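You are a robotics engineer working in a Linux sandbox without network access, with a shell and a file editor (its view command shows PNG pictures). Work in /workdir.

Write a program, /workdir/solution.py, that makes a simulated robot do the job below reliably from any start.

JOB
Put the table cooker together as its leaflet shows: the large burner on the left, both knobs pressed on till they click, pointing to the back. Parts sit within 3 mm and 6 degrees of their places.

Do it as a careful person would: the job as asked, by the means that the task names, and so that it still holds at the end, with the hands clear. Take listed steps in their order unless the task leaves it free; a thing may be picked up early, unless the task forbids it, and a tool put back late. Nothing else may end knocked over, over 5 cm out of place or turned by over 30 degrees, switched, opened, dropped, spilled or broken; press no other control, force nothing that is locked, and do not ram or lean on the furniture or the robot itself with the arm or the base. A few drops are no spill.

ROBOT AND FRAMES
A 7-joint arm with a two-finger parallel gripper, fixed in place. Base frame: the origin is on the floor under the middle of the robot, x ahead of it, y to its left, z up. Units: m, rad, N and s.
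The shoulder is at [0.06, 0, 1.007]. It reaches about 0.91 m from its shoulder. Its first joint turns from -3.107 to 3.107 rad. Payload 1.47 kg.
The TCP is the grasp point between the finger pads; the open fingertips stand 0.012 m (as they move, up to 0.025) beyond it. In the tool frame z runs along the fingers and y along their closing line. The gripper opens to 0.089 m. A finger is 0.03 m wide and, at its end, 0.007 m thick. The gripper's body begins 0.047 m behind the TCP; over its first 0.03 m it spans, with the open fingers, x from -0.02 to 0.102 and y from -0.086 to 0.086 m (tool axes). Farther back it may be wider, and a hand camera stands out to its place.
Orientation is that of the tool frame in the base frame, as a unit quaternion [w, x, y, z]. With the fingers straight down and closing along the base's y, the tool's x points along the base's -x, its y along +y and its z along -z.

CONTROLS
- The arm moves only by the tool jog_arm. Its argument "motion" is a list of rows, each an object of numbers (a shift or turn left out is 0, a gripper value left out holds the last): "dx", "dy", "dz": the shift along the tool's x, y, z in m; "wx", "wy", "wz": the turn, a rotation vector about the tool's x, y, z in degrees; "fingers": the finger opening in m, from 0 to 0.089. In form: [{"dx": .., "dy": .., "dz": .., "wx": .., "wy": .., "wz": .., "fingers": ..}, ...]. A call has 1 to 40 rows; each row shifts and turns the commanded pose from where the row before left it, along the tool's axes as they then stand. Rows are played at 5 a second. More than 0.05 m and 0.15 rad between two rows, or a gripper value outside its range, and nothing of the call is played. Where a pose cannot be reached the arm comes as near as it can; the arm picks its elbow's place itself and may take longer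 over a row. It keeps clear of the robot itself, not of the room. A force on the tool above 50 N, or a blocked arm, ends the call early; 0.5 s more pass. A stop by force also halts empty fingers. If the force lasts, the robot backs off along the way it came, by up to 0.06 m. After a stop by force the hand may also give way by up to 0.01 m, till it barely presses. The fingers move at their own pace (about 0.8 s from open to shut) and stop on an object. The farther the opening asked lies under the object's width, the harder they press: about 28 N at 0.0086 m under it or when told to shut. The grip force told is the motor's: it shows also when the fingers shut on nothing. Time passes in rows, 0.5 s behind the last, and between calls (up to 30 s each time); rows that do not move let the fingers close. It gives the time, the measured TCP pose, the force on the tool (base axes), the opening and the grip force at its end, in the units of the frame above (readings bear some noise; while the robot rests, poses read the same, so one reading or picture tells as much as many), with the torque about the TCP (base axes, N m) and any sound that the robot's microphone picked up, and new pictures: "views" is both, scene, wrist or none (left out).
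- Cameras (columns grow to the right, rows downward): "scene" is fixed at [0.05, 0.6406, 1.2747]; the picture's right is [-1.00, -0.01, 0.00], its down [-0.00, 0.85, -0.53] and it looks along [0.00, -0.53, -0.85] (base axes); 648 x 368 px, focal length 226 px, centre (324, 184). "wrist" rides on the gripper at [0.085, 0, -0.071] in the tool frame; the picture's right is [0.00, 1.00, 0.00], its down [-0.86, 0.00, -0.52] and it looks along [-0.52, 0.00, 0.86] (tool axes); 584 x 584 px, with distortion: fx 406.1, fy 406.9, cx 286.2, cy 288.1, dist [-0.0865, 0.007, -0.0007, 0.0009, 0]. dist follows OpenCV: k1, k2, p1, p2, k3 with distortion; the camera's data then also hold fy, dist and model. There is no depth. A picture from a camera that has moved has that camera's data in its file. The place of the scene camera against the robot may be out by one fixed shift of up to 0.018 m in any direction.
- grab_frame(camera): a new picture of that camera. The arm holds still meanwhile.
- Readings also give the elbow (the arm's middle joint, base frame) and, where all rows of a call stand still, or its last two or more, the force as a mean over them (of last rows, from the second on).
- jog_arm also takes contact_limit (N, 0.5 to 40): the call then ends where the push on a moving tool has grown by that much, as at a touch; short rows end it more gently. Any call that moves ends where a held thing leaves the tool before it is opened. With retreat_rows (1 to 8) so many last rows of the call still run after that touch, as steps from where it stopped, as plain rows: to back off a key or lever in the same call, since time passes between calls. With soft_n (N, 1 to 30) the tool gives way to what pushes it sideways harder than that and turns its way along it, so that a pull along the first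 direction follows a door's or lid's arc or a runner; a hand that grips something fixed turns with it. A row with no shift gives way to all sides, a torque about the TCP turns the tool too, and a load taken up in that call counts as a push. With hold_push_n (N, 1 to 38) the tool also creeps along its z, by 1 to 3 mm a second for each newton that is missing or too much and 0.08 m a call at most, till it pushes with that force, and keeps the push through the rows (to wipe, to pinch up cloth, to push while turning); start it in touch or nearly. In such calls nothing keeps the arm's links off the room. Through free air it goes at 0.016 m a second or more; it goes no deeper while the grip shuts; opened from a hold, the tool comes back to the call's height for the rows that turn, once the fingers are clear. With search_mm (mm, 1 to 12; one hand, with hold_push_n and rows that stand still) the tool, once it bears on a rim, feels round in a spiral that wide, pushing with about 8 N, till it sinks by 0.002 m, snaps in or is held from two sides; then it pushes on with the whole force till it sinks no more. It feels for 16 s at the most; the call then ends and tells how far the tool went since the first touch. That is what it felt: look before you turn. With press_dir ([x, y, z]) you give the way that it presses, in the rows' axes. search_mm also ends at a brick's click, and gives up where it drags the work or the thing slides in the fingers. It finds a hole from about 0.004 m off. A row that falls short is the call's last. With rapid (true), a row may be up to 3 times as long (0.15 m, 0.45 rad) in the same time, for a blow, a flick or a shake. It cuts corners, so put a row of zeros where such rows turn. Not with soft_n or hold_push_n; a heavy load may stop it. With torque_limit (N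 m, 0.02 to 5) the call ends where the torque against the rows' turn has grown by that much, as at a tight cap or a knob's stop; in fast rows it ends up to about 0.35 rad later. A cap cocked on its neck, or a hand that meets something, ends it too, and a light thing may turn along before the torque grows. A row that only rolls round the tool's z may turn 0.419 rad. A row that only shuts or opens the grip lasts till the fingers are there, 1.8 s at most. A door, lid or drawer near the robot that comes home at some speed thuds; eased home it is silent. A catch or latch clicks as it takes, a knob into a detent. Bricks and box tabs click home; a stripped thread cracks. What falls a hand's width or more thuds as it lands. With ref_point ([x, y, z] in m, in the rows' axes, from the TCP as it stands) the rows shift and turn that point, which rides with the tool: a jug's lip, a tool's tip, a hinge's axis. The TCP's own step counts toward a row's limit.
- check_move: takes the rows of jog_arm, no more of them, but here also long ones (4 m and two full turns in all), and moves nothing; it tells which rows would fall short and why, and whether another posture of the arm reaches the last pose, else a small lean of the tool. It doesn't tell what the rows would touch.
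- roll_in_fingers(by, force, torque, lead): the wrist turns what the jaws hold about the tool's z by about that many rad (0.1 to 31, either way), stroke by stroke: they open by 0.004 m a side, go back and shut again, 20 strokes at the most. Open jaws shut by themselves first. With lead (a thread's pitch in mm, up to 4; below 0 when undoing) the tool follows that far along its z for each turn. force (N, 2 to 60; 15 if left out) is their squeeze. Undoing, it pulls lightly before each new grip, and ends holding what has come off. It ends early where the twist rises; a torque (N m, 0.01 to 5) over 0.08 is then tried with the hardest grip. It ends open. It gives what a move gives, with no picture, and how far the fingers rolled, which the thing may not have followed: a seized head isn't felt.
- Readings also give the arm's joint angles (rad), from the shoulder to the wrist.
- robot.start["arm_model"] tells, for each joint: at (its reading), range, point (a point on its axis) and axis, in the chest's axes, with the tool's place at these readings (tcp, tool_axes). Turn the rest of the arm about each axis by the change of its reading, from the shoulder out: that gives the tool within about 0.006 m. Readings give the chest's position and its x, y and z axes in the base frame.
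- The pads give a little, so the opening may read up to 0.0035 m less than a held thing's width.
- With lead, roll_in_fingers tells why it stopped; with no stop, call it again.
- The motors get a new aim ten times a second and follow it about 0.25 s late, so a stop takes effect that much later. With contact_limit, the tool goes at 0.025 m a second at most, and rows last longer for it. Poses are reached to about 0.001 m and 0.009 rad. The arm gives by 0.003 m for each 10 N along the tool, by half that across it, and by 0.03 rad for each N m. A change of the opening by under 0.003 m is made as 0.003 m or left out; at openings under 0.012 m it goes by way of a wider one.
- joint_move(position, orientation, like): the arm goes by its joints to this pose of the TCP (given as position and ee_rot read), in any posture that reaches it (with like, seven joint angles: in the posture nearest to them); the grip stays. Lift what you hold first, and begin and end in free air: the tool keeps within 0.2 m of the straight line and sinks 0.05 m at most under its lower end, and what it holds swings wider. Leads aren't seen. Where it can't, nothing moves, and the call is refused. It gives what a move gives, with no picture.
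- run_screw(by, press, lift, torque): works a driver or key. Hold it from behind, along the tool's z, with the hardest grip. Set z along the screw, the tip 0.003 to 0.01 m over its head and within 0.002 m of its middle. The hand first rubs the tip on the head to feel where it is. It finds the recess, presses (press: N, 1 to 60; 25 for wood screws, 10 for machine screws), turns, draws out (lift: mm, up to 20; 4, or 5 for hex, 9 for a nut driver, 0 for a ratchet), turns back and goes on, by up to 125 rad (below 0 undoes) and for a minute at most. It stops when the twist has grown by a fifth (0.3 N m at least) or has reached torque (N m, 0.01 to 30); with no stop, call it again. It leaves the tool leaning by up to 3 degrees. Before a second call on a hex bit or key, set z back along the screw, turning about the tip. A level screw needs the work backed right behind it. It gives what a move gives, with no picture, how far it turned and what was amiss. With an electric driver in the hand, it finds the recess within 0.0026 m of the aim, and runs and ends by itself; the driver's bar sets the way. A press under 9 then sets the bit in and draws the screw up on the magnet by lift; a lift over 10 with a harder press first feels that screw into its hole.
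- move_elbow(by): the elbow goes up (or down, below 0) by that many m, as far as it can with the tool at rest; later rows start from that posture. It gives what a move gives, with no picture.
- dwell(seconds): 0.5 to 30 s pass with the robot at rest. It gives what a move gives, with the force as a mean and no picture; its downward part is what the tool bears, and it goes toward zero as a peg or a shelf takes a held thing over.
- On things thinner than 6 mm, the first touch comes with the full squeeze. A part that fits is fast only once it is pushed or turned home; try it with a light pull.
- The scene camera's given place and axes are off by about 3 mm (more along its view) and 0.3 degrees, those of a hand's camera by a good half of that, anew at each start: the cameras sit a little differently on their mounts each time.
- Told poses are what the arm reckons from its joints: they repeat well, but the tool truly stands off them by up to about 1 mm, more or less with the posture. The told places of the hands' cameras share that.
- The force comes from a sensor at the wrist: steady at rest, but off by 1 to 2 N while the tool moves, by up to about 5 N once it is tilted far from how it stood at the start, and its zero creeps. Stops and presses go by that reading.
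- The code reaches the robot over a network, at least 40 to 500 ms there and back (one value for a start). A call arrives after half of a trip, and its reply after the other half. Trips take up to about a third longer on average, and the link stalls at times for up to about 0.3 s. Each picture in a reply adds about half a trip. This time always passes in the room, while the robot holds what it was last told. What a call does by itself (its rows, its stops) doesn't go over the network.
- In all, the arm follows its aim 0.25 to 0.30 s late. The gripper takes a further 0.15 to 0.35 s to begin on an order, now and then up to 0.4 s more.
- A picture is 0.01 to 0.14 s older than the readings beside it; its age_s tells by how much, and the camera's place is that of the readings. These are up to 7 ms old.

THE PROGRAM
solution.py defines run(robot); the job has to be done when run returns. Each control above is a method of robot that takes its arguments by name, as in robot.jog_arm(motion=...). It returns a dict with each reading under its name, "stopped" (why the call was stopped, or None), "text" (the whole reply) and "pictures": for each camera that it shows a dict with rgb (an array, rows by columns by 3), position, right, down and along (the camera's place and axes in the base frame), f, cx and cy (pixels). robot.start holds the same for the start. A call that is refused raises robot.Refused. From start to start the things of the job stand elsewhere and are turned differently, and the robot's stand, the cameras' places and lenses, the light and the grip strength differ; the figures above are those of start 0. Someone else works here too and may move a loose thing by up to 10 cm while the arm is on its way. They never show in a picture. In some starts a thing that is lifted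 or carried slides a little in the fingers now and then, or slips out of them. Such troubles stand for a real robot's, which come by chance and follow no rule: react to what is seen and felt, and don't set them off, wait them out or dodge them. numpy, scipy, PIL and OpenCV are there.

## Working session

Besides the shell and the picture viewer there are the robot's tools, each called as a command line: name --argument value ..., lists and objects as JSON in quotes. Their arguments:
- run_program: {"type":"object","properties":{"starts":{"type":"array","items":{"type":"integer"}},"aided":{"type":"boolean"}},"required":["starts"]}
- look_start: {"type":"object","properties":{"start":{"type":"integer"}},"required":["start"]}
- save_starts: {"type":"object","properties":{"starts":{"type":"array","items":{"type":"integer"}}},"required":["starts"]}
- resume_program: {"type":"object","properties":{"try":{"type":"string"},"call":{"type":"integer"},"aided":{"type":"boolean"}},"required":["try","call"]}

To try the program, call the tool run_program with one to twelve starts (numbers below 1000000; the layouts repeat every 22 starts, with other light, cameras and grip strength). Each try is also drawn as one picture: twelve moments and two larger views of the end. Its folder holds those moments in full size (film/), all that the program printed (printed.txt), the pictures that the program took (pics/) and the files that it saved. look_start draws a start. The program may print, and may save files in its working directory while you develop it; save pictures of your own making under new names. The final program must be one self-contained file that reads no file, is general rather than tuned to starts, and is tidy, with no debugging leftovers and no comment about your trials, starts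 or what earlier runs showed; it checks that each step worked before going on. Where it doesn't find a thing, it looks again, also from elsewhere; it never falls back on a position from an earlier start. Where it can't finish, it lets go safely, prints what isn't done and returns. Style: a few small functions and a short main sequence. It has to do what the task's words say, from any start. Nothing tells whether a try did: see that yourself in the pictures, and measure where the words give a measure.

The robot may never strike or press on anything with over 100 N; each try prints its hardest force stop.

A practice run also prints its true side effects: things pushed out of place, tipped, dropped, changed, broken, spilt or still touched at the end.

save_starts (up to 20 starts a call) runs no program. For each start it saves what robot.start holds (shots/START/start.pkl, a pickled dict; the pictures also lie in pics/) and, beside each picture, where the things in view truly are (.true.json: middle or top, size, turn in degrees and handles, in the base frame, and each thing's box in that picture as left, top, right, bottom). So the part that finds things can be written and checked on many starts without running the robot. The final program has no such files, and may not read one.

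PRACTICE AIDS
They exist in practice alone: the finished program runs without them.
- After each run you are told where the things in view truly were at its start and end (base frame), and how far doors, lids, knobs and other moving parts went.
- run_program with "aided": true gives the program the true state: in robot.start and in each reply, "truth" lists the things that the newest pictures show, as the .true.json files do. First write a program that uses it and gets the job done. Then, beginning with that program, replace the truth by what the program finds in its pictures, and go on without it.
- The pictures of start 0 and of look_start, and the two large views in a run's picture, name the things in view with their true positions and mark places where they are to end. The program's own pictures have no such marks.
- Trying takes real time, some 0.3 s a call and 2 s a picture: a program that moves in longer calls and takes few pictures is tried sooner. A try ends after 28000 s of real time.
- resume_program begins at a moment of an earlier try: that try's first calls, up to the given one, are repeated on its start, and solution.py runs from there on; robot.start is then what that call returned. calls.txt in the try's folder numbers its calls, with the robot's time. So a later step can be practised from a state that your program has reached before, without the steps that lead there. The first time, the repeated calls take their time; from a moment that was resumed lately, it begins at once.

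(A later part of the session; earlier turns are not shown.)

run_program --starts '[225,226,227,228,233,234,236,237,239,229,222,231]' --aided true

```text
start 225: the program ran to its end; ended at 663 s after 366 calls; force stops 0; side effects: none; picture: runs/014_start225/film.png
truly, at the start (base frame, m): drip dish middle [0.396, 0.464, 0.758], turned -120.0 degrees; large burner base middle [0.6, 0.322, 0.773], turned 118.0 degrees; large flame ring middle [0.477, -0.217, 0.757], turned -85.0 degrees; large burner cap middle [0.474, -0.122, 0.758], turned -85.0 degrees; pan support middle [0.61, 0.496, 0.775], turned -159.0 degrees; knob bezel middle [0.451, 0.14, 0.756], turned -85.0 degrees; drip dish middle [0.539, -0.36, 0.758], turned 6.0 degrees; small burner base middle [0.562, -0.264, 0.773], turned 77.0 degrees; small flame ring middle [0.401, 0.31, 0.757], turned -147.0 degrees; small burner cap middle [0.45, 0.235, 0.758], turned 61.0 degrees; pan support middle [0.685, -0.249, 0.781], turned 100.0 degrees; knob bezel middle [0.467, -0.045, 0.756], turned -85.0 degrees; gas knob middle [0.457, 0.08, 0.765], turned -120.0 degrees; gas knob middle [0.462, 0.016, 0.765], turned -50.0 degrees; table cooker body middle [0.644, 0.064, 0.793], turned -85.0 degrees; cooker parts board middle [0.584, 0.058, 0.746], turned -85.0 degrees
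truly, at the end (base frame, m): drip dish middle [0.648, 0.16, 0.824], turned -165.0 degrees; large burner base middle [0.648, 0.162, 0.84], turned 114.0 degrees; large flame ring middle [0.648, 0.161, 0.849], turned -25.0 degrees; large burner cap middle [0.648, 0.162, 0.86], turned -37.0 degrees; pan support middle [0.648, 0.161, 0.847], turned -176.0 degrees; knob bezel middle [0.554, 0.096, 0.822], turned -134.0 degrees; drip dish middle [0.664, -0.032, 0.824], turned 80.0 degrees; small burner base middle [0.664, -0.032, 0.84], turned 100.0 degrees; small flame ring middle [0.664, -0.032, 0.849], turned 162.0 degrees; small burner cap middle [0.664, -0.033, 0.86], turned 26.0 degrees; pan support middle [0.665, -0.032, 0.847], turned 95.0 degrees; knob bezel middle [0.561, 0.016, 0.822], turned -46.0 degrees; gas knob middle [0.554, 0.096, 0.839], turned -85.0 degrees; gas knob middle [0.561, 0.016, 0.839], turned -85.0 degrees; table cooker body middle [0.644, 0.064, 0.793], turned -85.0 degrees; cooker parts board middle [0.584, 0.058, 0.746], turned -85.0 degrees
END seated 14 fails ['pick'] searches 0

start 226: the program ran to its end; ended at 652 s after 357 calls; force stops 0; side effects: none; picture: runs/014_start226/film.png
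truly, at the start (base frame, m): drip dish middle [0.43, 0.489, 0.758], turned -72.0 degrees; large burner base middle [0.496, 0.346, 0.773], turned -85.0 degrees; large flame ring middle [0.453, -0.189, 0.757], turned -85.0 degrees; large burner cap middle [0.451, -0.094, 0.758], turned -85.0 degrees; pan support middle [0.598, 0.485, 0.781], turned 86.0 degrees; knob bezel middle [0.43, 0.169, 0.756], turned -85.0 degrees; drip dish middle [0.482, -0.364, 0.758], turned 41.0 degrees; small burner base middle [0.529, -0.19, 0.773], turned -26.0 degrees; small flame ring middle [0.413, 0.37, 0.757], turned 145.0 degrees; small burner cap middle [0.445, 0.263, 0.758], turned 46.0 degrees; pan support middle [0.718, -0.32, 0.775], turned -93.0 degrees; knob bezel middle [0.445, -0.017, 0.756], turned -85.0 degrees; gas knob middle [0.435, 0.108, 0.765], turned -120.0 degrees; gas knob middle [0.44, 0.044, 0.765], turned -50.0 degrees
truly, at the end (base frame, m): drip dish middle [0.627, 0.188, 0.824], turned -101.0 degrees; large burner base middle [0.626, 0.188, 0.84], turned -100.0 degrees; large flame ring middle [0.626, 0.189, 0.849], turned -34.0 degrees; large burner cap middle [0.627, 0.188, 0.86], turned -34.0 degrees; pan support middle [0.626, 0.189, 0.847], turned 94.0 degrees; knob bezel middle [0.532, 0.123, 0.822], turned -107.0 degrees; drip dish middle [0.642, -0.005, 0.824], turned 87.0 degrees; small burner base middle [0.642, -0.005, 0.84], turned -7.0 degrees; small flame ring middle [0.642, -0.005, 0.849], turned 111.0 degrees; small burner cap middle [0.641, -0.006, 0.86], turned 30.0 degrees; pan support middle [0.641, -0.006, 0.847], turned -86.0 degrees; knob bezel middle [0.539, 0.043, 0.822], turned -38.0 degrees; gas knob middle [0.532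, 0.123, 0.839], turned -85.0 degrees; gas knob middle [0.538, 0.044, 0.839], turned -85.0 degrees; table cooker body middle [0.622, 0.09, 0.793], turned -85.0 degrees; cooker parts board middle [0.562, 0.086, 0.746], turned -85.0 degrees
END seated 14 fails [] searches 0

start 227: the program ran to its end; ended at 659 s after 359 calls; force stops 0; side effects: none; picture: runs/014_start227/film.png
truly, at the start (base frame, m): drip dish middle [-0.003, 0.624, 0.758], turned -41.0 degrees; large burner base middle [0.181, 0.566, 0.773], turned -38.0 degrees; large flame ring middle [0.548, 0.131, 0.757], turned -1.0 degrees; large burner cap middle [0.473, 0.234, 0.758], turned -38.0 degrees; pan support middle [0.245, 0.717, 0.781], turned 16.0 degrees; knob bezel middle [0.266, 0.397, 0.756], turned -38.0 degrees; drip dish middle [0.703, 0.084, 0.758], turned -129.0 degrees; small burner base middle [0.65, 0.195, 0.773], turned 107.0 degrees; small flame ring middle [0.081, 0.571, 0.757], turned 153.0 degrees; small burner cap middle [0.17, 0.437, 0.758], turned 5.0 degrees; pan support middle [0.802, 0.269, 0.781], turned 57.0 degrees; knob bezel middle [0.571, 0.247, 0.756], turned -165.0 degrees; gas knob middle [0.314, 0.359, 0.765], turned -73.0 degrees; gas knob middle [0.364, 0.319, 0.765], turned -3.0 degrees; table cooker body middle [0.454, 0.485, 0.793], turned -38.0 degrees; cooker parts board middle [0.417, 0.437, 0.746], turned -38.0 degrees
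truly, at the end (base frame, m): drip dish middle [0.386, 0.555, 0.824], turned -73.0 degrees; large burner base middle [0.385, 0.554, 0.84], turned -45.0 degrees; large flame ring middle [0.386, 0.554, 0.849], turned 53.0 degrees; large burner cap middle [0.385, 0.555, 0.86], turned -3.0 degrees; pan support middle [0.385, 0.554, 0.847], turned 52.0 degrees; knob bezel middle [0.368, 0.441, 0.822], turned -76.0 degrees; drip dish middle [0.537, 0.433, 0.824], turned -99.0 degrees; small burner base middle [0.538, 0.434, 0.84], turned 131.0 degrees; small flame ring middle [0.538, 0.435, 0.849], turned 100.0 degrees; small burner cap middle [0.538, 0.435, 0.86], turned -39.0 degrees; pan support middle [0.538, 0.434, 0.847], turned 52.0 degrees; knob bezel middle [0.432, 0.392, 0.822], turned -108.0 degrees; gas knob middle [0.369, 0.441, 0.839], turned -38.0 degrees; gas knob middle [0.431, 0.391, 0.839], turned -38.0 degrees; table cooker body middle [0.454, 0.485, 0.793], turned -38.0 degrees; cooker parts board middle [0.417, 0.437, 0.746], turned -38.0 degrees
END seated 14 fails [] searches 0

start 228: the program ran to its end; ended at 804 s after 415 calls; force stops 0; side effects: none; picture: runs/014_start228/film.png
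truly, at the start (base frame, m): drip dish middle [0.421, 0.465, 0.758], turned -174.0 degrees; large burner base middle [0.528, 0.345, 0.773], turned -87.0 degrees; large flame ring middle [0.516, -0.286, 0.757], turned -33.0 degrees; large burner cap middle [0.43, -0.164, 0.756], turned 33.0 degrees; pan support middle [0.699, 0.482, 0.775], turned 145.0 degrees; knob bezel middle [0.458, 0.168, 0.756], turned -87.0 degrees; drip dish middle [0.524, -0.411, 0.753], turned -88.0 degrees; small burner base middle [0.612, -0.194, 0.773], turned -96.0 degrees; small flame ring middle [0.521, 0.414, 0.757], turned 26.0 degrees; small burner cap middle [0.397, 0.266, 0.753], turned 129.0 degrees; pan support middle [0.703, -0.326, 0.781], turned -10.0 degrees; knob bezel middle [0.469, -0.017, 0.756], turned -87.0 degrees; gas knob middle [0.462, 0.107, 0.765], turned -122.0 degrees; gas knob middle [0.466, 0.043, 0.765], turned -52.0 degrees
truly, at the end (base frame, m): drip dish middle [0.655, 0.185, 0.824], turned 140.0 degrees; large burner base middle [0.655, 0.184, 0.84], turned -104.0 degrees; large flame ring middle [0.655, 0.184, 0.849], turned 18.0 degrees; large burner cap middle [0.655, 0.183, 0.86], turned 73.0 degrees; pan support middle [0.656, 0.184, 0.847], turned -177.0 degrees; knob bezel middle [0.56, 0.121, 0.822], turned -113.0 degrees; drip dish middle [0.667, -0.009, 0.824], turned -58.0 degrees; small burner base middle [0.666, -0.01, 0.84], turned -171.0 degrees; small flame ring middle [0.667, -0.009, 0.849], turned -40.0 degrees; small burner cap middle [0.666, -0.01, 0.86], turned 114.0 degrees; pan support middle [0.667, -0.011, 0.847], turned 3.0 degrees; knob bezel middle [0.563, 0.041, 0.822], turned -43.0 degrees; gas knob middle [0.56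, 0.121, 0.839], turned -86.0 degrees; gas knob middle [0.564, 0.041, 0.839], turned -86.0 degrees; table cooker body middle [0.649, 0.086, 0.793], turned -87.0 degrees; cooker parts board middle [0.589, 0.083, 0.746], turned -87.0 degrees
END seated 14 fails ['carry', 'pick'] searches 2

start 233: the program ran to its end; ended at 782 s after 373 calls; force stops 0; side effects: none; picture: runs/014_start233/film.png
truly, at the start (base frame, m): drip dish middle [0.143, 0.54, 0.758], turned 178.0 degrees; large burner base middle [0.316, 0.461, 0.773], turned -51.0 degrees; large flame ring middle [0.598, -0.009, 0.757], turned -107.0 degrees; large burner cap middle [0.55, 0.077, 0.758], turned 134.0 degrees; pan support middle [0.403, 0.595, 0.781], turned 160.0 degrees; knob bezel middle [0.361, 0.277, 0.756], turned -51.0 degrees; drip dish middle [0.71, -0.115, 0.758], turned -130.0 degrees; small burner base middle [0.648, 0.048, 0.773], turned -51.0 degrees; small flame ring middle [0.229, 0.415, 0.757], turned -147.0 degrees; small burner cap middle [0.29, 0.344, 0.758], turned 116.0 degrees; pan support middle [0.831, -0.007, 0.775], turned 44.0 degrees; knob bezel middle [0.478, 0.132, 0.756], turned -51.0 degrees; gas knob middle [0.399, 0.23, 0.765], turned -86.0 degrees; gas knob middle [0.44, 0.18, 0.765], turned -16.0 degrees
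truly, at the end (base frame, m): drip dish middle [0.513, 0.403, 0.824], turned 148.0 degrees; large burner base middle [0.513, 0.404, 0.84], turned -69.0 degrees; large flame ring middle [0.512, 0.405, 0.849], turned -61.0 degrees; large burner cap middle [0.514, 0.404, 0.86], turned 151.0 degrees; pan support middle [0.514, 0.404, 0.847], turned -141.0 degrees; knob bezel middle [0.472, 0.298, 0.822], turned -96.0 degrees; drip dish middle [0.635, 0.252, 0.824], turned -99.0 degrees; small burner base middle [0.635, 0.253, 0.84], turned -13.0 degrees; small flame ring middle [0.635, 0.252, 0.849], turned -176.0 degrees; small burner cap middle [0.634, 0.253, 0.86], turned 98.0 degrees; pan support middle [0.634, 0.252, 0.847], turned 39.0 degrees; knob bezel middle [0.522, 0.235, 0.822], turned -27.0 degrees; gas knob middle [0.471, 0.297, 0.839], turned -51.0 degrees; gas knob middle [0.521, 0.235, 0.839], turned -51.0 degrees; table cooker body middle [0.564, 0.321, 0.793], turned -51.0 degrees; cooker parts board middle [0.517, 0.283, 0.746], turned -51.0 degrees
END seated 14 fails [] searches 2

start 234: the program ran to its end; ended at 775 s after 381 calls; force stops 0; side effects: none; picture: runs/014_start234/film.png
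truly, at the start (base frame, m): drip dish middle [0.448, 0.536, 0.758], turned 104.0 degrees; large burner base middle [0.563, 0.391, 0.773], turned -60.0 degrees; large flame ring middle [0.53, -0.152, 0.757], turned -28.0 degrees; large burner cap middle [0.524, -0.073, 0.758], turned -85.0 degrees; pan support middle [0.711, 0.443, 0.781], turned 112.0 degrees; knob bezel middle [0.465, 0.245, 0.756], turned -155.0 degrees; drip dish middle [0.562, -0.361, 0.756], turned 55.0 degrees; small burner base middle [0.573, -0.237, 0.773], turned 34.0 degrees; small flame ring middle [0.461, 0.433, 0.757], turned -121.0 degrees; small burner cap middle [0.526, 0.277, 0.758], turned -82.0 degrees; pan support middle [0.777, -0.21, 0.781], turned 18.0 degrees; knob bezel middle [0.517, 0.004, 0.756], turned -85.0 degrees; gas knob middle [0.505, 0.129, 0.765], turned -120.0 degrees; gas knob middle [0.511, 0.065, 0.765], turned -50.0 degrees; table cooker body middle [0.693, 0.114, 0.793], turned -85.0 degrees; cooker parts board middle [0.633, 0.108, 0.746], turned -85.0 degrees
truly, at the end (base frame, m): drip dish middle [0.697, 0.211, 0.824], turned 60.0 degrees; large burner base middle [0.696, 0.211, 0.84], turned -76.0 degrees; large flame ring middle [0.696, 0.211, 0.849], turned 31.0 degrees; large burner cap middle [0.696, 0.212, 0.86], turned -36.0 degrees; pan support middle [0.696, 0.211, 0.847], turned 95.0 degrees; knob bezel middle [0.609, 0.065, 0.822], turned 176.0 degrees; drip dish middle [0.714, 0.019, 0.824], turned 88.0 degrees; small burner base middle [0.714, 0.018, 0.84], turned 58.0 degrees; small flame ring middle [0.714, 0.018, 0.849], turned -156.0 degrees; small burner cap middle [0.714, 0.019, 0.86], turned -61.0 degrees; pan support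 middle [0.714, 0.018, 0.847], turned 5.0 degrees; knob bezel middle [0.602, 0.145, 0.822], turned -35.0 degrees; gas knob middle [0.602, 0.145, 0.839], turned -85.0 degrees; gas knob middle [0.61, 0.066, 0.839], turned -85.0 degrees; table cooker body middle [0.693, 0.114, 0.793], turned -85.0 degrees; cooker parts board middle [0.633, 0.108, 0.746], turned -85.0 degrees
END seated 14 fails ['carry', 'carry'] searches 3

start 236: the program ran to its end; ended at 798 s after 385 calls; force stops 0; side effects: none; picture: runs/014_start236/film.png
truly, at the start (base frame, m): drip dish middle [0.118, 0.502, 0.758], turned -141.0 degrees; large burner base middle [0.255, 0.455, 0.773], turned 23.0 degrees; large flame ring middle [0.587, 0.017, 0.757], turned -47.0 degrees; large burner cap middle [0.492, 0.056, 0.756], turned -29.0 degrees; pan support middle [0.327, 0.639, 0.781], turned -127.0 degrees; knob bezel middle [0.348, 0.283, 0.756], turned -47.0 degrees; drip dish middle [0.742, -0.14, 0.753], turned 104.0 degrees; small burner base middle [0.672, 0.072, 0.773], turned 38.0 degrees; small flame ring middle [0.182, 0.394, 0.755], turned -23.0 degrees; small burner cap middle [0.29, 0.318, 0.758], turned -125.0 degrees; pan support middle [0.859, 0.019, 0.775], turned -120.0 degrees; knob bezel middle [0.474, 0.146, 0.756], turned -47.0 degrees; gas knob middle [0.389, 0.238, 0.765], turned -82.0 degrees; gas knob middle [0.432, 0.191, 0.765], turned -12.0 degrees
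truly, at the end (base frame, m): drip dish middle [0.491, 0.421, 0.824], turned 177.0 degrees; large burner base middle [0.49, 0.42, 0.84], turned 4.0 degrees; large flame ring middle [0.49, 0.421, 0.849], turned -6.0 degrees; large burner cap middle [0.49, 0.421, 0.86], turned 2.0 degrees; pan support middle [0.491, 0.42, 0.847], turned -137.0 degrees; knob bezel middle [0.456, 0.311, 0.822], turned -81.0 degrees; drip dish middle [0.622, 0.278, 0.824], turned 137.0 degrees; small burner base middle [0.622, 0.277, 0.84], turned 21.0 degrees; small flame ring middle [0.622, 0.277, 0.849], turned -7.0 degrees; small burner cap middle [0.622, 0.278, 0.86], turned -116.0 degrees; pan support middle [0.622, 0.278, 0.847], turned -137.0 degrees; knob bezel middle [0.51, 0.251, 0.822], turned -13.0 degrees; gas knob middle [0.456, 0.311, 0.839], turned -47.0 degrees; gas knob middle [0.51, 0.252, 0.839], turned -47.0 degrees; table cooker body middle [0.547, 0.341, 0.793], turned -47.0 degrees; cooker parts board middle [0.503, 0.3, 0.746], turned -47.0 degrees
END seated 14 fails ['carry', 'pick'] searches 1

start 237: the program ran to its end; ended at 667 s after 359 calls; force stops 0; side effects: none; picture: runs/014_start237/film.png
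truly, at the start (base frame, m): drip dish middle [0.031, 0.608, 0.758], turned 178.0 degrees; large burner base middle [0.212, 0.574, 0.773], turned -156.0 degrees; large flame ring middle [0.584, 0.112, 0.757], turned -73.0 degrees; large burner cap middle [0.454, 0.204, 0.758], turned 178.0 degrees; pan support middle [0.252, 0.773, 0.781], turned -154.0 degrees; knob bezel middle [0.256, 0.403, 0.756], turned -47.0 degrees; drip dish middle [0.64, 0.014, 0.758], turned -143.0 degrees; small burner base middle [0.567, 0.231, 0.773], turned -55.0 degrees; small flame ring middle [0.152, 0.663, 0.757], turned -179.0 degrees; small burner cap middle [0.166, 0.487, 0.758], turned 163.0 degrees; pan support middle [0.752, 0.229, 0.781], turned -43.0 degrees; knob bezel middle [0.383, 0.267, 0.756], turned -47.0 degrees; gas knob middle [0.241, 0.334, 0.759], turned -130.0 degrees; gas knob middle [0.342, 0.311, 0.765], turned -12.0 degrees; table cooker body middle [0.455, 0.462, 0.793], turned -47.0 degrees; cooker parts board middle [0.411, 0.42, 0.746], turned -47.0 degrees
truly, at the end (base frame, m): drip dish middle [0.398, 0.541, 0.824], turned 149.0 degrees; large burner base middle [0.397, 0.541, 0.84], turned -172.0 degrees; large flame ring middle [0.397, 0.541, 0.849], turned -26.0 degrees; large burner cap middle [0.397, 0.542, 0.86], turned -149.0 degrees; pan support middle [0.397, 0.54, 0.847], turned -137.0 degrees; knob bezel middle [0.364, 0.431, 0.822], turned -52.0 degrees; drip dish middle [0.529, 0.4, 0.824], turned -99.0 degrees; small burner base middle [0.53, 0.4, 0.84], turned -50.0 degrees; small flame ring middle [0.53, 0.4, 0.849], turned 140.0 degrees; small burner cap middle [0.53, 0.4, 0.86], turned 133.0 degrees; pan support middle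 [0.53, 0.4, 0.847], turned -47.0 degrees; knob bezel middle [0.418, 0.373, 0.822], turned -5.0 degrees; gas knob middle [0.419, 0.373, 0.839], turned -46.0 degrees; gas knob middle [0.364, 0.431, 0.839], turned -47.0 degrees; table cooker body middle [0.455, 0.462, 0.793], turned -47.0 degrees; cooker parts board middle [0.411, 0.42, 0.746], turned -47.0 degrees
END seated 14 fails [] searches 0

start 239: the program ran to its end; ended at 686 s after 356 calls; force stops 0; side effects: none; picture: runs/014_start239/film.png
truly, at the start (base frame, m): drip dish middle [0.198, 0.67, 0.758], turned 31.0 degrees; large burner base middle [0.299, 0.498, 0.773], turned 49.0 degrees; large flame ring middle [0.603, 0.024, 0.757], turned 22.0 degrees; large burner cap middle [0.519, 0.126, 0.758], turned -13.0 degrees; pan support middle [0.391, 0.723, 0.781], turned 63.0 degrees; knob bezel middle [0.37, 0.355, 0.756], turned -50.0 degrees; drip dish middle [0.695, -0.061, 0.758], turned -151.0 degrees; small burner base middle [0.724, 0.179, 0.773], turned 48.0 degrees; small flame ring middle [0.216, 0.477, 0.757], turned -167.0 degrees; small burner cap middle [0.32, 0.414, 0.758], turned -50.0 degrees; pan support middle [0.854, 0.087, 0.781], turned -15.0 degrees; knob bezel middle [0.49, 0.212, 0.756], turned -50.0 degrees; gas knob middle [0.409, 0.308, 0.765], turned -85.0 degrees; gas knob middle [0.45, 0.259, 0.765], turned -15.0 degrees
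truly, at the end (base frame, m): drip dish middle [0.518, 0.486, 0.824], turned -13.0 degrees; large burner base middle [0.519, 0.485, 0.84], turned 30.0 degrees; large flame ring middle [0.519, 0.485, 0.849], turned 47.0 degrees; large burner cap middle [0.518, 0.485, 0.86], turned 17.0 degrees; pan support middle [0.519, 0.485, 0.847], turned 40.0 degrees; knob bezel middle [0.48, 0.378, 0.822], turned -93.0 degrees; drip dish middle [0.643, 0.337, 0.824], turned -106.0 degrees; small burner base middle [0.643, 0.336, 0.84], turned 79.0 degrees; small flame ring middle [0.643, 0.336, 0.849], turned 151.0 degrees; small burner cap middle [0.643, 0.337, 0.86], turned -93.0 degrees; pan support middle [0.644, 0.336, 0.847], turned -50.0 degrees; knob bezel middle [0.53, 0.316, 0.822], turned -6.0 degrees; gas knob middle [0.479, 0.377, 0.839], turned -50.0 degrees; gas knob middle [0.531, 0.316, 0.839], turned -50.0 degrees; table cooker body middle [0.572, 0.403, 0.793], turned -50.0 degrees; cooker parts board middle [0.526, 0.364, 0.746], turned -50.0 degrees
END seated 14 fails [] searches 1

start 229: the program ran to its end; ended at 719 s after 371 calls; force stops 0; side effects: none; picture: runs/014_start229/film.png
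truly, at the start (base frame, m): drip dish middle [0.041, 0.614, 0.758], turned 171.0 degrees; large burner base middle [0.215, 0.578, 0.773], turned -51.0 degrees; large flame ring middle [0.469, 0.11, 0.757], turned 135.0 degrees; large burner cap middle [0.429, 0.191, 0.758], turned -51.0 degrees; pan support middle [0.287, 0.714, 0.781], turned 74.0 degrees; knob bezel middle [0.262, 0.394, 0.756], turned -51.0 degrees; drip dish middle [0.544, 0.002, 0.758], turned -142.0 degrees; small burner base middle [0.589, 0.158, 0.773], turned -49.0 degrees; small flame ring middle [0.145, 0.491, 0.757], turned -37.0 degrees; small burner cap middle [0.213, 0.454, 0.758], turned -51.0 degrees; pan support middle [0.738, 0.172, 0.781], turned -144.0 degrees; knob bezel middle [0.38, 0.25, 0.756], turned -51.0 degrees; gas knob middle [0.301, 0.347, 0.765], turned -86.0 degrees; gas knob middle [0.341, 0.298, 0.765], turned -16.0 degrees; table cooker body middle [0.465, 0.44, 0.793], turned -51.0 degrees; cooker parts board middle [0.418, 0.401, 0.746], turned -51.0 degrees
truly, at the end (base frame, m): drip dish middle [0.413, 0.522, 0.824], turned 141.0 degrees; large burner base middle [0.412, 0.522, 0.84], turned -75.0 degrees; large flame ring middle [0.412, 0.523, 0.849], turned -164.0 degrees; large burner cap middle [0.413, 0.522, 0.86], turned 5.0 degrees; pan support middle [0.413, 0.522, 0.847], turned 39.0 degrees; knob bezel middle [0.372, 0.415, 0.822], turned -77.0 degrees; drip dish middle [0.536, 0.373, 0.824], turned -112.0 degrees; small burner base middle [0.535, 0.372, 0.84], turned -25.0 degrees; small flame ring middle [0.535, 0.373, 0.849], turned -102.0 degrees; small burner cap middle [0.536, 0.372, 0.86], turned -85.0 degrees; pan support middle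 [0.535, 0.373, 0.847], turned -141.0 degrees; knob bezel middle [0.423, 0.354, 0.822], turned -10.0 degrees; gas knob middle [0.372, 0.416, 0.839], turned -50.0 degrees; gas knob middle [0.422, 0.354, 0.839], turned -50.0 degrees; table cooker body middle [0.465, 0.44, 0.793], turned -51.0 degrees; cooker parts board middle [0.418, 0.402, 0.746], turned -51.0 degrees
END seated 14 fails [] searches 2

start 222: the program ran to its end; ended at 851 s after 403 calls; force stops 0; side effects: none; picture: runs/014_start222/film.png
truly, at the start (base frame, m): drip dish middle [0.178, 0.694, 0.758], turned 33.0 degrees; large burner base middle [0.281, 0.557, 0.773], turned 7.0 degrees; large flame ring middle [0.582, 0.139, 0.757], turned -161.0 degrees; large burner cap middle [0.515, 0.193, 0.758], turned -146.0 degrees; pan support middle [0.39, 0.723, 0.781], turned -40.0 degrees; knob bezel middle [0.365, 0.41, 0.756], turned -49.0 degrees; drip dish middle [0.751, 0.014, 0.757], turned 36.0 degrees; small burner base middle [0.845, 0.026, 0.76], turned 13.0 degrees; small flame ring middle [0.197, 0.519, 0.752], turned 64.0 degrees; small burner cap middle [0.337, 0.485, 0.758], turned 50.0 degrees; pan support middle [0.818, 0.274, 0.775], turned 132.0 degrees; knob bezel middle [0.486, 0.269, 0.756], turned -49.0 degrees; gas knob middle [0.357, 0.33, 0.759], turned -157.0 degrees; gas knob middle [0.446, 0.315, 0.765], turned -14.0 degrees
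truly, at the end (base frame, m): drip dish middle [0.513, 0.541, 0.824], turned 2.0 degrees; large burner base middle [0.512, 0.541, 0.84], turned -12.0 degrees; large flame ring middle [0.512, 0.542, 0.849], turned -114.0 degrees; large burner cap middle [0.511, 0.542, 0.86], turned -89.0 degrees; pan support middle [0.512, 0.541, 0.847], turned -49.0 degrees; knob bezel middle [0.475, 0.434, 0.822], turned -65.0 degrees; drip dish middle [0.639, 0.394, 0.824], turned 51.0 degrees; small burner base middle [0.638, 0.394, 0.84], turned -129.0 degrees; small flame ring middle [0.638, 0.395, 0.849], turned 43.0 degrees; small burner cap middle [0.639, 0.394, 0.86], turned 29.0 degrees; pan support middle [0.639, 0.394, 0.847], turned 130.0 degrees; knob bezel middle [0.527, 0.372, 0.822], turned -5.0 degrees; gas knob middle [0.526, 0.373, 0.839], turned -49.0 degrees; gas knob middle [0.474, 0.434, 0.839], turned -49.0 degrees; table cooker body middle [0.567, 0.46, 0.793], turned -49.0 degrees; cooker parts board middle [0.521, 0.421, 0.746], turned -49.0 degrees
END seated 14 fails [] searches 0

start 231: the program ran to its end; ended at 886 s after 423 calls; force stops 0; side effects: none; picture: runs/014_start231/film.png
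truly, at the start (base frame, m): drip dish middle [0.233, 0.536, 0.758], turned -162.0 degrees; large burner base middle [0.343, 0.478, 0.773], turned -125.0 degrees; large flame ring middle [0.585, -0.022, 0.757], turned 53.0 degrees; large burner cap middle [0.555, 0.06, 0.758], turned -159.0 degrees; pan support middle [0.357, 0.677, 0.775], turned 115.0 degrees; knob bezel middle [0.345, 0.262, 0.752], turned 134.0 degrees; drip dish middle [0.693, -0.148, 0.758], turned -8.0 degrees; small burner base middle [0.852, -0.116, 0.76], turned 108.0 degrees; small flame ring middle [0.292, 0.407, 0.757], turned -52.0 degrees; small burner cap middle [0.31, 0.342, 0.758], turned -120.0 degrees; pan support middle [0.806, 0.054, 0.781], turned -139.0 degrees; knob bezel middle [0.518, 0.13, 0.756], turned -52.0 degrees; gas knob middle [0.397, 0.192, 0.759], turned 137.0 degrees; gas knob middle [0.48, 0.178, 0.765], turned -17.0 degrees
truly, at the end (base frame, m): drip dish middle [0.555, 0.402, 0.824], turned 153.0 degrees; large burner base middle [0.555, 0.402, 0.84], turned -153.0 degrees; large flame ring middle [0.555, 0.402, 0.849], turned 118.0 degrees; large burner cap middle [0.555, 0.402, 0.86], turned -115.0 degrees; pan support middle [0.554, 0.401, 0.847], turned 128.0 degrees; knob bezel middle [0.563, 0.233, 0.822], turned 159.0 degrees; drip dish middle [0.675, 0.25, 0.824], turned 37.0 degrees; small burner base middle [0.675, 0.25, 0.84], turned 114.0 degrees; small flame ring middle [0.676, 0.249, 0.849], turned -93.0 degrees; small burner cap middle [0.675, 0.25, 0.86], turned -147.0 degrees; pan support middle [0.676, 0.25, 0.847], turned -141.0 degrees; knob bezel middle [0.513, 0.296, 0.822], turned -5.0 degrees; gas knob middle [0.562, 0.233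, 0.839], turned -51.0 degrees; gas knob middle [0.512, 0.295, 0.839], turned -52.0 degrees; table cooker body middle [0.606, 0.318, 0.793], turned -52.0 degrees; cooker parts board middle [0.558, 0.281, 0.746], turned -52.0 degrees
END seated 14 fails [] searches 1
```

```bash
cd /workdir; for s in 228 234 236; do echo "== $s"; grep -B6 -A8 "FAIL carry" runs/014_start$s/trace.txt | cut -c1-170; done; grep -h "FAIL pick" -B3 runs/014*/trace.txt | cut -c1-170
```

```text
== 228
  188   recognise small burner base [276.9 -65.6 -66.4] T0 score 0.77 pics [91, 93] | err [-0.2  1.1 -1. ] tilt 0/0
  188   plan: pitch 0 w 22 | pick lean 0 roll 20 spare 138 crowd 0.0 | put [97.   0.   1.7] T0 lean 0 roll -4 spare 106
  193    fit pick small burner base pic 95 d [-0.2  0.4  0.   0.  -0.  -0. ] share 0.66 | err [-0.1  1.5 -1. ] tilt 0/0
  198    approach#98 pick miss [ 0.   0.6 -0.2] [-0.  -0.3 -0.1] 
  199    grip#99 gap 21.7 N 28.1 F [0.1 0.3 0.1]
  201    JOG#100 ['carry', 'sweep'] stopped: stopped in row 5: the held thing left the tool; the commanded pose is now the measured one F [ 0.3  0.4 -0.1] gap 0.0 []
  201   FAIL carry -> False #100
  211   recognise small burner base [252.2 -52.4 -62.4] T20 score 0.14 pics [103, 105] | err [-18.5 -14.4   2.8] tilt 20/125
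  211   recognise small burner base [173.3 -94.9  -0.4] T0 score 0.10 pics [103, 105] | err [-72.8  61.7  66. ] tilt 0/125
  211   recognise small burner base [250.3 -38.2 -34.1] T125 score 0.61 pics [103, 105] | err [-0.   0.7  0.1] tilt 125/125
  222   recognise small burner base [250.2 -38.3 -34.2] T125 score 0.64 pics [107, 109] | err [-0.1  0.8  0.1] tilt 125/125
  222   plan: none
  227   plan: pitch 120 w 43 | pick lean 21 roll -49 spare 22 crowd 1.0 | put [ 282.5 -106.1  -51.1] T68 lean 52 roll 0 spare 308
  233    JOG#112 ['pick', 'sweep'] stopped: None F [ 0.3 -0.1  0.4] gap 52.8 ['out of reach, approached as far as the arm can: row 15 (row 15: the arm is stretched; short
  233    SWEEP missed by 87 ['install', 'pick'] [-0.32  1.18  0.04  0.36  0.08  1.94 -0.86] clock: 232.8
== 234
ee_rot: [-0.001, 0.999, -0.042, 0.002]
wrist_force: [0.5, 0.4, -0.3]
torque: [-0.05, 0.08, 0.01]
finger_gap: 0.008
gripper_force: 2.5
joint angles: [-0.
  265   FAIL carry -> False #126
  275   recognise large flame ring [ 69.6 -54.6  -0.1] T0 score 0.07 pics [129, 131] | err [24.7 59.8 -0.1] tilt 0/0
  275   recognise large flame ring [126.3 -84.7  -0.1] T0 score 0.73 pics [129, 131] | err [-0.1  0.6 -0.1] tilt 0/0
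  285   recognise large flame ring [126.7 -85.1  -0.1] T0 score 0.66 pics [133, 135] | err [-0.4  0.2 -0.1] tilt 0/0
  285   plan: pitch 0 w 57 | pick lean 0 roll 10 spare 146 crowd 0.0 | put [-97.   0.  26.] T0 lean 0 roll -2 spare 44
  290    fit pick large flame ring pic 137 d [ 0.5 -0.2 -0.  -0.  -0.1  0.1] share 0.64 | err [ 0.1 -0.1 -0.1] tilt 0/0
  295    approach#140 pick miss [ 0.5 -0.6 -0.4] [-0.   0.1  0.1] 
  297    grip#141 gap 57.5 N 27.6 F [0.3 0.3 0.1]
  304    in_hand pic 146 d [-0.4  0.4  0.1  0.1  0.3  0. ] share 0.60 | err [ 0.7  1.3 -0.2] tilt 0/0
--
  412   recognise small burner cap [-178.3 -163.5  -66.2] T0 score 0.88 pics [201, 203] | err [-0.4  0.7 -0.7] tilt 0/0
  412   plan: pitch 0 w 44 | pick lean 0 roll 13 spare 182 crowd 0.0 | put [97.  0. 36.] T0 lean 0 roll -4 spare 58
  417    fit pick small burner cap pic 205 d [-0.2 -0.5  0.  -0.   0.  -0.1] share 0.91 | err [-0.4  0.2 -0.7] tilt 0/0
  422    approach#208 pick miss [0.3 0.2 0.6] [0.2 0.  0.1] 
  424    grip#209 gap 43.2 N 27.5 F [ 0.2  0.2 -0.1]
  426    JOG#210 ['carry', 'sweep'] stopped: stopped in row 5: the held thing left the tool; the commanded pose is now the measured one F [ 0.5  0.3 -0.4] gap 23.2 ['hear
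  426   FAIL carry -> False #210
  437   recognise small burner cap [-176.  -162.2  -66.2] T0 score 0.87 pics [213, 215] | err [ 0.1  0.6 -0.7] tilt 0/0
  437   plan: pitch 0 w 44 | pick lean 0 roll 51 spare 181 crowd 0.0 | put [97.  0. 36.] T0 lean 0 roll -4 spare 58
  442    fit pick small burner cap pic 217 d [ 0.  -0.6  0.   0.   0.   0.1] share 0.93 | err [-0.1 -0.  -0.7] tilt 0/0
  447    approach#220 pick miss [-0.   0.  -0.4] [-0.1 -0.  -0.3] 
  449    grip#221 gap 43.2 N 27.8 F [0.9 0.2 0.2]
  458    in_hand pic 226 d [-0.4  0.5 -0.   0.1 -0.2  0. ] share 0.56 | err [ 0.3  0.1 -0.4] tilt 0/0
  458    fit line_up sockets pic 226 d [-0.   0.2 -0.  -0.   0.  -0. ] share 0.89 
  463    approach#229 insert miss [ 0.7  0.7 -0.2] [0.1 0.2 0.1] 
== 236
  120   recognise drip dish [ 484.5 -194.   -71.2] T9 score 0.87 pics [49, 51] | err [-0.  -1.2  1.3] tilt 9/9
  120   plan: pitch 18 w 6 | pick lean 10 roll -36 spare 70 crowd 0.0 | put [97. -0. -0.] T0 lean 18 roll 3 spare 82
  127    fit pick drip dish pic 53 d [-0.7 -0.5  0.1 -0.2 -0.   0. ] share 0.62 | err [-0.4 -1.9  1.3] tilt 9/9
  132    approach#56 pick miss [0.  0.  0.3] [ 0.1 -0.3 -0.2] 
  134    grip#57 gap 3.1 N 25.5 F [ 0.5  0.  -0.1]
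  136    JOG#58 ['carry', 'sweep'] stopped: stopped in row 5: the held thing left the tool; the commanded pose is now the measured one F [ 0.3 -0.3 -0.4] gap 0.0 []
  136   FAIL carry -> False #58
  146   recognise drip dish [ 483.1 -193.8  -78. ] T0 score 0.02 pics [61, 63] | err [ 13.5 -43.2 -10.4] tilt 0/0
  146   recognise drip dish [ 442.7 -174.7  -66.1] T0 score 0.80 pics [61, 63] | err [ 0.3 -0.6  1.5] tilt 0/0
  157   recognise drip dish [ 442.9 -174.5  -66.1] T0 score 0.89 pics [65, 67] | err [ 0.5 -0.6  1.5] tilt 0/0
  157   plan: pitch 18 w 6 | pick lean 18 roll -1 spare 50 crowd 0.0 | put [97. -0. -0.] T0 lean 18 roll 3 spare 82
  164    fit pick drip dish pic 69 d [-0.8 -0.5  0.  -0.  -0.   0. ] share 0.58 | err [-0.3 -1.1  1.5] tilt 0/0
  169    approach#72 pick miss [-0.  -0.3  0.4] [ 0.2 -0.2  0.1] 
  171    grip#73 gap 4.0 N 25.4 F [ 0.9 -0.7  0.1]
  179    in_hand pic 78 d [ 0.4  0.6 -0.   0.1  0.1 -0. ] share 0.46 | err [-0.1 -1.9  0.8] tilt 0/1
  108   recognise drip dish [ 412.7 -152.1  -66.1] T0 score 0.87 pics [49, 51] | err [0.8 0.2 0.8] tilt 0/0
  108   plan: pitch 18 w 6 | pick lean 18 roll -2 spare 117 crowd 0.0 | put [97.  0.  0.] T0 lean 18 roll 2 spare 115
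  114    fit pick drip dish pic 53 d [ 0.2  0.1 -0.  -0.  -0.  -0. ] share 0.12 | err [ 38.  -11.9   0.8] tilt 0/0
  114   FAIL pick -> False #53
--
  367   recognise small flame ring [-335.7 -119.6  -66.1] T0 score 0.64 pics [183, 185] | err [-0.2  1.3 -0.4] tilt 0/0
  367   plan: pitch 0 w 44 | pick lean 0 roll -4 spare 103 crowd 0.0 | put [97.  0. 26.] T0 lean 0 roll -4 spare 107
  372    fit pick small flame ring pic 187 d [ 0.4 -0.  -0.   0.   0.   0. ] share 0.03 | err [52.  43.5 -0.4] tilt 0/0
  372   FAIL pick -> False #187
--
  248   recognise small burner base [ 281.9 -102.2  -66.4] T0 score 0.79 pics [111, 113] | err [-0.2 -1.   0. ] tilt 0/0
  248   plan: pitch 0 w 22 | pick lean 0 roll -7 spare 106 crowd 0.0 | put [97.  -0.   1.7] T0 lean 0 roll -1 spare 87
  255    fit pick small burner base pic 115 d [-0.3  0.1  0.  -0.  -0.  -0. ] share 0.03 | err [ 90.5 -18.    0. ] tilt 0/0
  255   FAIL pick -> False #115
```

```bash
cd /workdir; cat hs.py; export OMP_NUM_THREADS=1 OPENBLAS_NUM_THREADS=1; python hs.py 014 | cut -c1-200; ls -la runs/014_start222/ | head -12; grep -h search_mm -B3 runs/014*/trace.txt | grep -E "in_hand|approach" | cut -c1-150
```

```text
import glob,re,sys,numpy as np
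for f in sorted(glob.glob(f'/workdir/runs/{sys.argv[1]}*/trace.txt')):
    name=''
    for l in open(f):
        m=re.search(r'fit pick (.*) pic',l)
        if m: name=m.group(1)
        m=re.search(r'in_hand pic (\d+) d \[(.*?)\] share ([\d.]+)',l)
        if m:
            d=np.array(m.group(2).split(),float)
            if np.abs(d[:3]).max()>1.3 or np.abs(d[3:]).max()>2.5 or float(m.group(3))<.45: print(f.split('/')[-2][4:],name,l.strip()[5:150])
        if 'left the tool' in l: print(f.split('/')[-2][4:],name,l.strip()[:110])
start222 small burner base   in_hand pic 110 d [-2.6  0.   2.5 -0.6  1.   0.2] share 0.52 | err [-0.1 -0.5 -4. ] tilt 124/123
start225 large burner base   in_hand pic 95 d [-0.2 -0.1 -0.  -0.   0.1  0.1] share 0.38 | err [ 0.6  0.1 -0.4] tilt 0/0
start225 small burner base   in_hand pic 117 d [ 0.1  0.3  0.   0.   0.2 -0. ] share 0.41 | err [-0.2 -0.8  0.4] tilt 0/0
start226 large burner base   in_hand pic 84 d [-0.6  0.1 -0.1  0.  -0.   0.1] share 0.42 | err [ 0.1  0.5 -0.5] tilt 0/0
start226 small burner base   in_hand pic 106 d [-0.2  0.3  0.   0.1  0.2 -0. ] share 0.42 | err [-0.5  0.2 -0.3] tilt 0/1
start227 drip dish  in_hand pic 44 d [-1.5  0.2 -1.1  0.9  0.5 -0.1] share 0.52 | err [-0.3 -0.5  1.3] tilt 1/1
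start227 large burner base   in_hand pic 88 d [-0.5  0.1 -0.1  0.1 -0.1  0.1] share 0.38 | err [-0.  -0.6  0.3] tilt 0/0
start228 small burner base 201    JOG#100 ['carry', 'sweep'] stopped: stopped in row 5: the held thing left the tool; the commanded pose 
start228 small burner base   in_hand pic 122 d [-2.2  0.2  4.7  0.7  1.2  0.5] share 0.62 | err [ 0.3  0.2 -1.7] tilt 67/67
start228 pan support   in_hand pic 273 d [-0.5 -0.   0.3 -0.1 -4.  -0.1] share 0.63 | err [0.3 0.8 0.2] tilt 4/4
start229 large burner base   in_hand pic 90 d [-0.   0.1 -0.1  0.1  0.1  0. ] share 0.44 | err [-0.5 -0.2 -0.9] tilt 0/0
start231 large burner base   in_hand pic 82 d [ 0.3 -0.2 -0.   0.1  0.  -0. ] share 0.44 | err [0.2 0.5 0.7] tilt 0/0
start231 small burner base   in_hand pic 106 d [-1.6 -0.   1.  -0.3  3.2  0.2] share 0.59 | err [-0.1 -1.  -2.2] tilt 121/122
start231 knob bezel   in_hand pic 334 d [-0.5 -0.3  0.9 -2.7  2.  -0.7] share 0.64 | err [ 0.2 -0.8  0.7] tilt 3/4
start233 large burner base   in_hand pic 84 d [ 0.2  0.2 -0.   0.2  0.1 -0.1] share 0.34 | err [-1.1 -0.5 -1. ] tilt 0/0
start233 small burner base   in_hand pic 106 d [-0.4  0.5  0.   0.1  0.1  0. ] share 0.36 | err [-0.2 -0.3 -0.6] tilt 0/0
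start233 small flame ring   in_hand pic 152 d [-1.3  0.2  5.7 -0.7 -0.1  0. ] share 0.64 | err [-2.  -1.2 -1.7] tilt 0/0
start234 large burner base   in_hand pic 84 d [ 0.1  0.7 -0.   0.2  0.   0.1] share 0.34 | err [ 0.2  0.9 -0.7] tilt 0/0
start234 small burner base   in_hand pic 107 d [-0.4  0.5  0.   0.2  0.1 -0. ] share 0.41 | err [ 0.4  0.2 -0.6] tilt 0/0
start234 large flame ring 265    JOG#126 ['carry', 'sweep'] stopped: stopped in row 9: the held thing left the tool; the commanded pose 
start234 small burner cap 426    JOG#210 ['carry', 'sweep'] stopped: stopped in row 5: the held thing left the tool; the commanded pose 
start236 drip dish 136    JOG#58 ['carry', 'sweep'] stopped: stopped in row 5: the held thing left the tool; the commanded pose i
start236 large burner base   in_hand pic 102 d [ 0.1  0.1 -0.1  0.2 -0.   0. ] share 0.39 | err [-0.  -0.7  0.4] tilt 0/0
start236 small burner cap   in_hand pic 225 d [-0.3  0.3  3.7  0.3 -1.6 -0. ] share 0.71 | err [ 0.5 -1.8  0.5] tilt 1/0
start237 large burner base   in_hand pic 90 d [-0.1  0.  -0.1  0.1  0.1  0. ] share 0.40 | err [-0.4 -0.2 -1.1] tilt 1/1
start239 drip dish   in_hand pic 60 d [-0.1  0.4 -2.4  0.9  0.5 -0.1] share 0.52 | err [ 0.9 -0.5  1. ] tilt 1/1
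start239 large burner base   in_hand pic 84 d [-0.   0.1 -0.1  0.1 -0.  -0. ] share 0.42 | err [ 1.6 -0.3  0.8] tilt 0/0
total 14000
drwxr-xr-x  4 agent agent     4096 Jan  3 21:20 .
drwxr-xr-x 53 agent agent     4096 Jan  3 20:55 ..
-rw-r--r--  1 agent agent     7912 Jan  1  1970 calls.txt
drwxr-xr-x  2 agent agent     4096 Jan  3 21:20 film
-rw-r--r--  1 agent agent  1705185 Jan  1  1970 film.png
-rw-r--r--  1 agent agent 12370111 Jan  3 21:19 log.pkl
drwxr-xr-x  2 agent agent    12288 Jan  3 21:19 pics
-rw-r--r--  1 agent agent       34 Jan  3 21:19 printed.txt
-rw-r--r--  1 agent agent    62623 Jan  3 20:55 solution.py
-rw-r--r--  1 agent agent     8447 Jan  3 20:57 state1.pkl
-rw-r--r--  1 agent agent     7933 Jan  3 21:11 state10.pkl
  664    in_hand pic 343 d [ 0.3  0.  -0.   0.1 -0.2  0. ] share 0.64 | err [-0.2  1.1 -0.1] tilt 0/1
  669    approach#346 insert miss [0.3 0.2 5.9] [ 0.2 -0.1 -0.1] stopped
  773    in_hand pic 400 d [-0.2  0.2 -0.   0.1  0.   0.1] share 0.73 | err [ 0.1  0.5 -0.5] tilt 0/0
  778    approach#403 insert miss [ 0.4 -0.   5.7] [ 0.3 -0.1 -0.2] stopped
  543    in_hand pic 274 d [-0.  -0.1 -0.  -0.  -0.3  0. ] share 0.60 | err [-0.1  0.   0.4] tilt 0/0
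  549    approach#277 insert miss [0.3 0.3 5.7] [ 0.4 -0.  -0.1] stopped
  691    in_hand pic 353 d [-0.7  0.  -0.   0.   0.2  0. ] share 0.74 | err [-0.8 -0.8 -1.4] tilt 0/0
  696    approach#356 insert miss [-0.2  0.   5.3] [-0.2  0.1  0.1] stopped
  851    in_hand pic 414 d [-0.4  0.   0.   0.1 -0.   0.1] share 0.68 | err [-0.2  0.   0.8] tilt 0/0
  856    approach#417 insert miss [0.1 0.4 5.9] [ 0.1  0.1 -0.3] stopped
  409    in_hand pic 200 d [-0.   0.3 -0.  -0.  -0.2  0. ] share 0.59 | err [-0.8 -0.7 -0.7] tilt 0/0
  414    approach#203 insert miss [ 0.3 -0.2  3.8] [-0.1  0.1 -0. ] stopped
  753    in_hand pic 355 d [-0.   0.2  0.   0.1 -0.  -0. ] share 0.68 | err [-0.  -0.1 -0.1] tilt 0/1
  758    approach#358 insert miss [ 0.6 -0.2  6.8] [-0.1  0.1  0. ] stopped
  179    in_hand pic 84 d [ 0.1  0.7 -0.   0.2  0.   0.1] share 0.34 | err [ 0.2  0.9 -0.7] tilt 0/0
  184    approach#87 insert miss [ 0.8  0.6 10.5] [-0.5  0.2  0.2] stopped
  593    in_hand pic 294 d [-0.   0.7 -0.  -0.  -0.3 -0.1] share 0.54 | err [ 0.2 -0.2 -0.2] tilt 0/0
  599    approach#297 insert miss [0.4 0.1 6. ] [-0.2  0.2  0.2] stopped
  749    in_hand pic 367 d [-0.4  0.6  0.   0.2 -0.1  0.4] share 0.74 | err [-0.2  0.3  0.1] tilt 0/1
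  754    approach#370 insert miss [0.1 0.  6.2] [-0.2  0.   0.1] stopped
  766    in_hand pic 369 d [0.6 0.1 0.  0.1 0.1 0.1] share 0.77 | err [ 0.7 -0.6  0.7] tilt 0/1
  771    approach#372 insert miss [-0.2  0.8  6.3] [-0.1 -0.2 -0.2] stopped
  661    in_hand pic 342 d [ 0.1  0.3  0.   0.1 -0.   0.1] share 0.73 | err [ 1.7 -0.4  1. ] tilt 0/0
  666    approach#345 insert miss [ 0.2 -0.5  6.2] [ 0.1 -0.  -0.4] stopped
```

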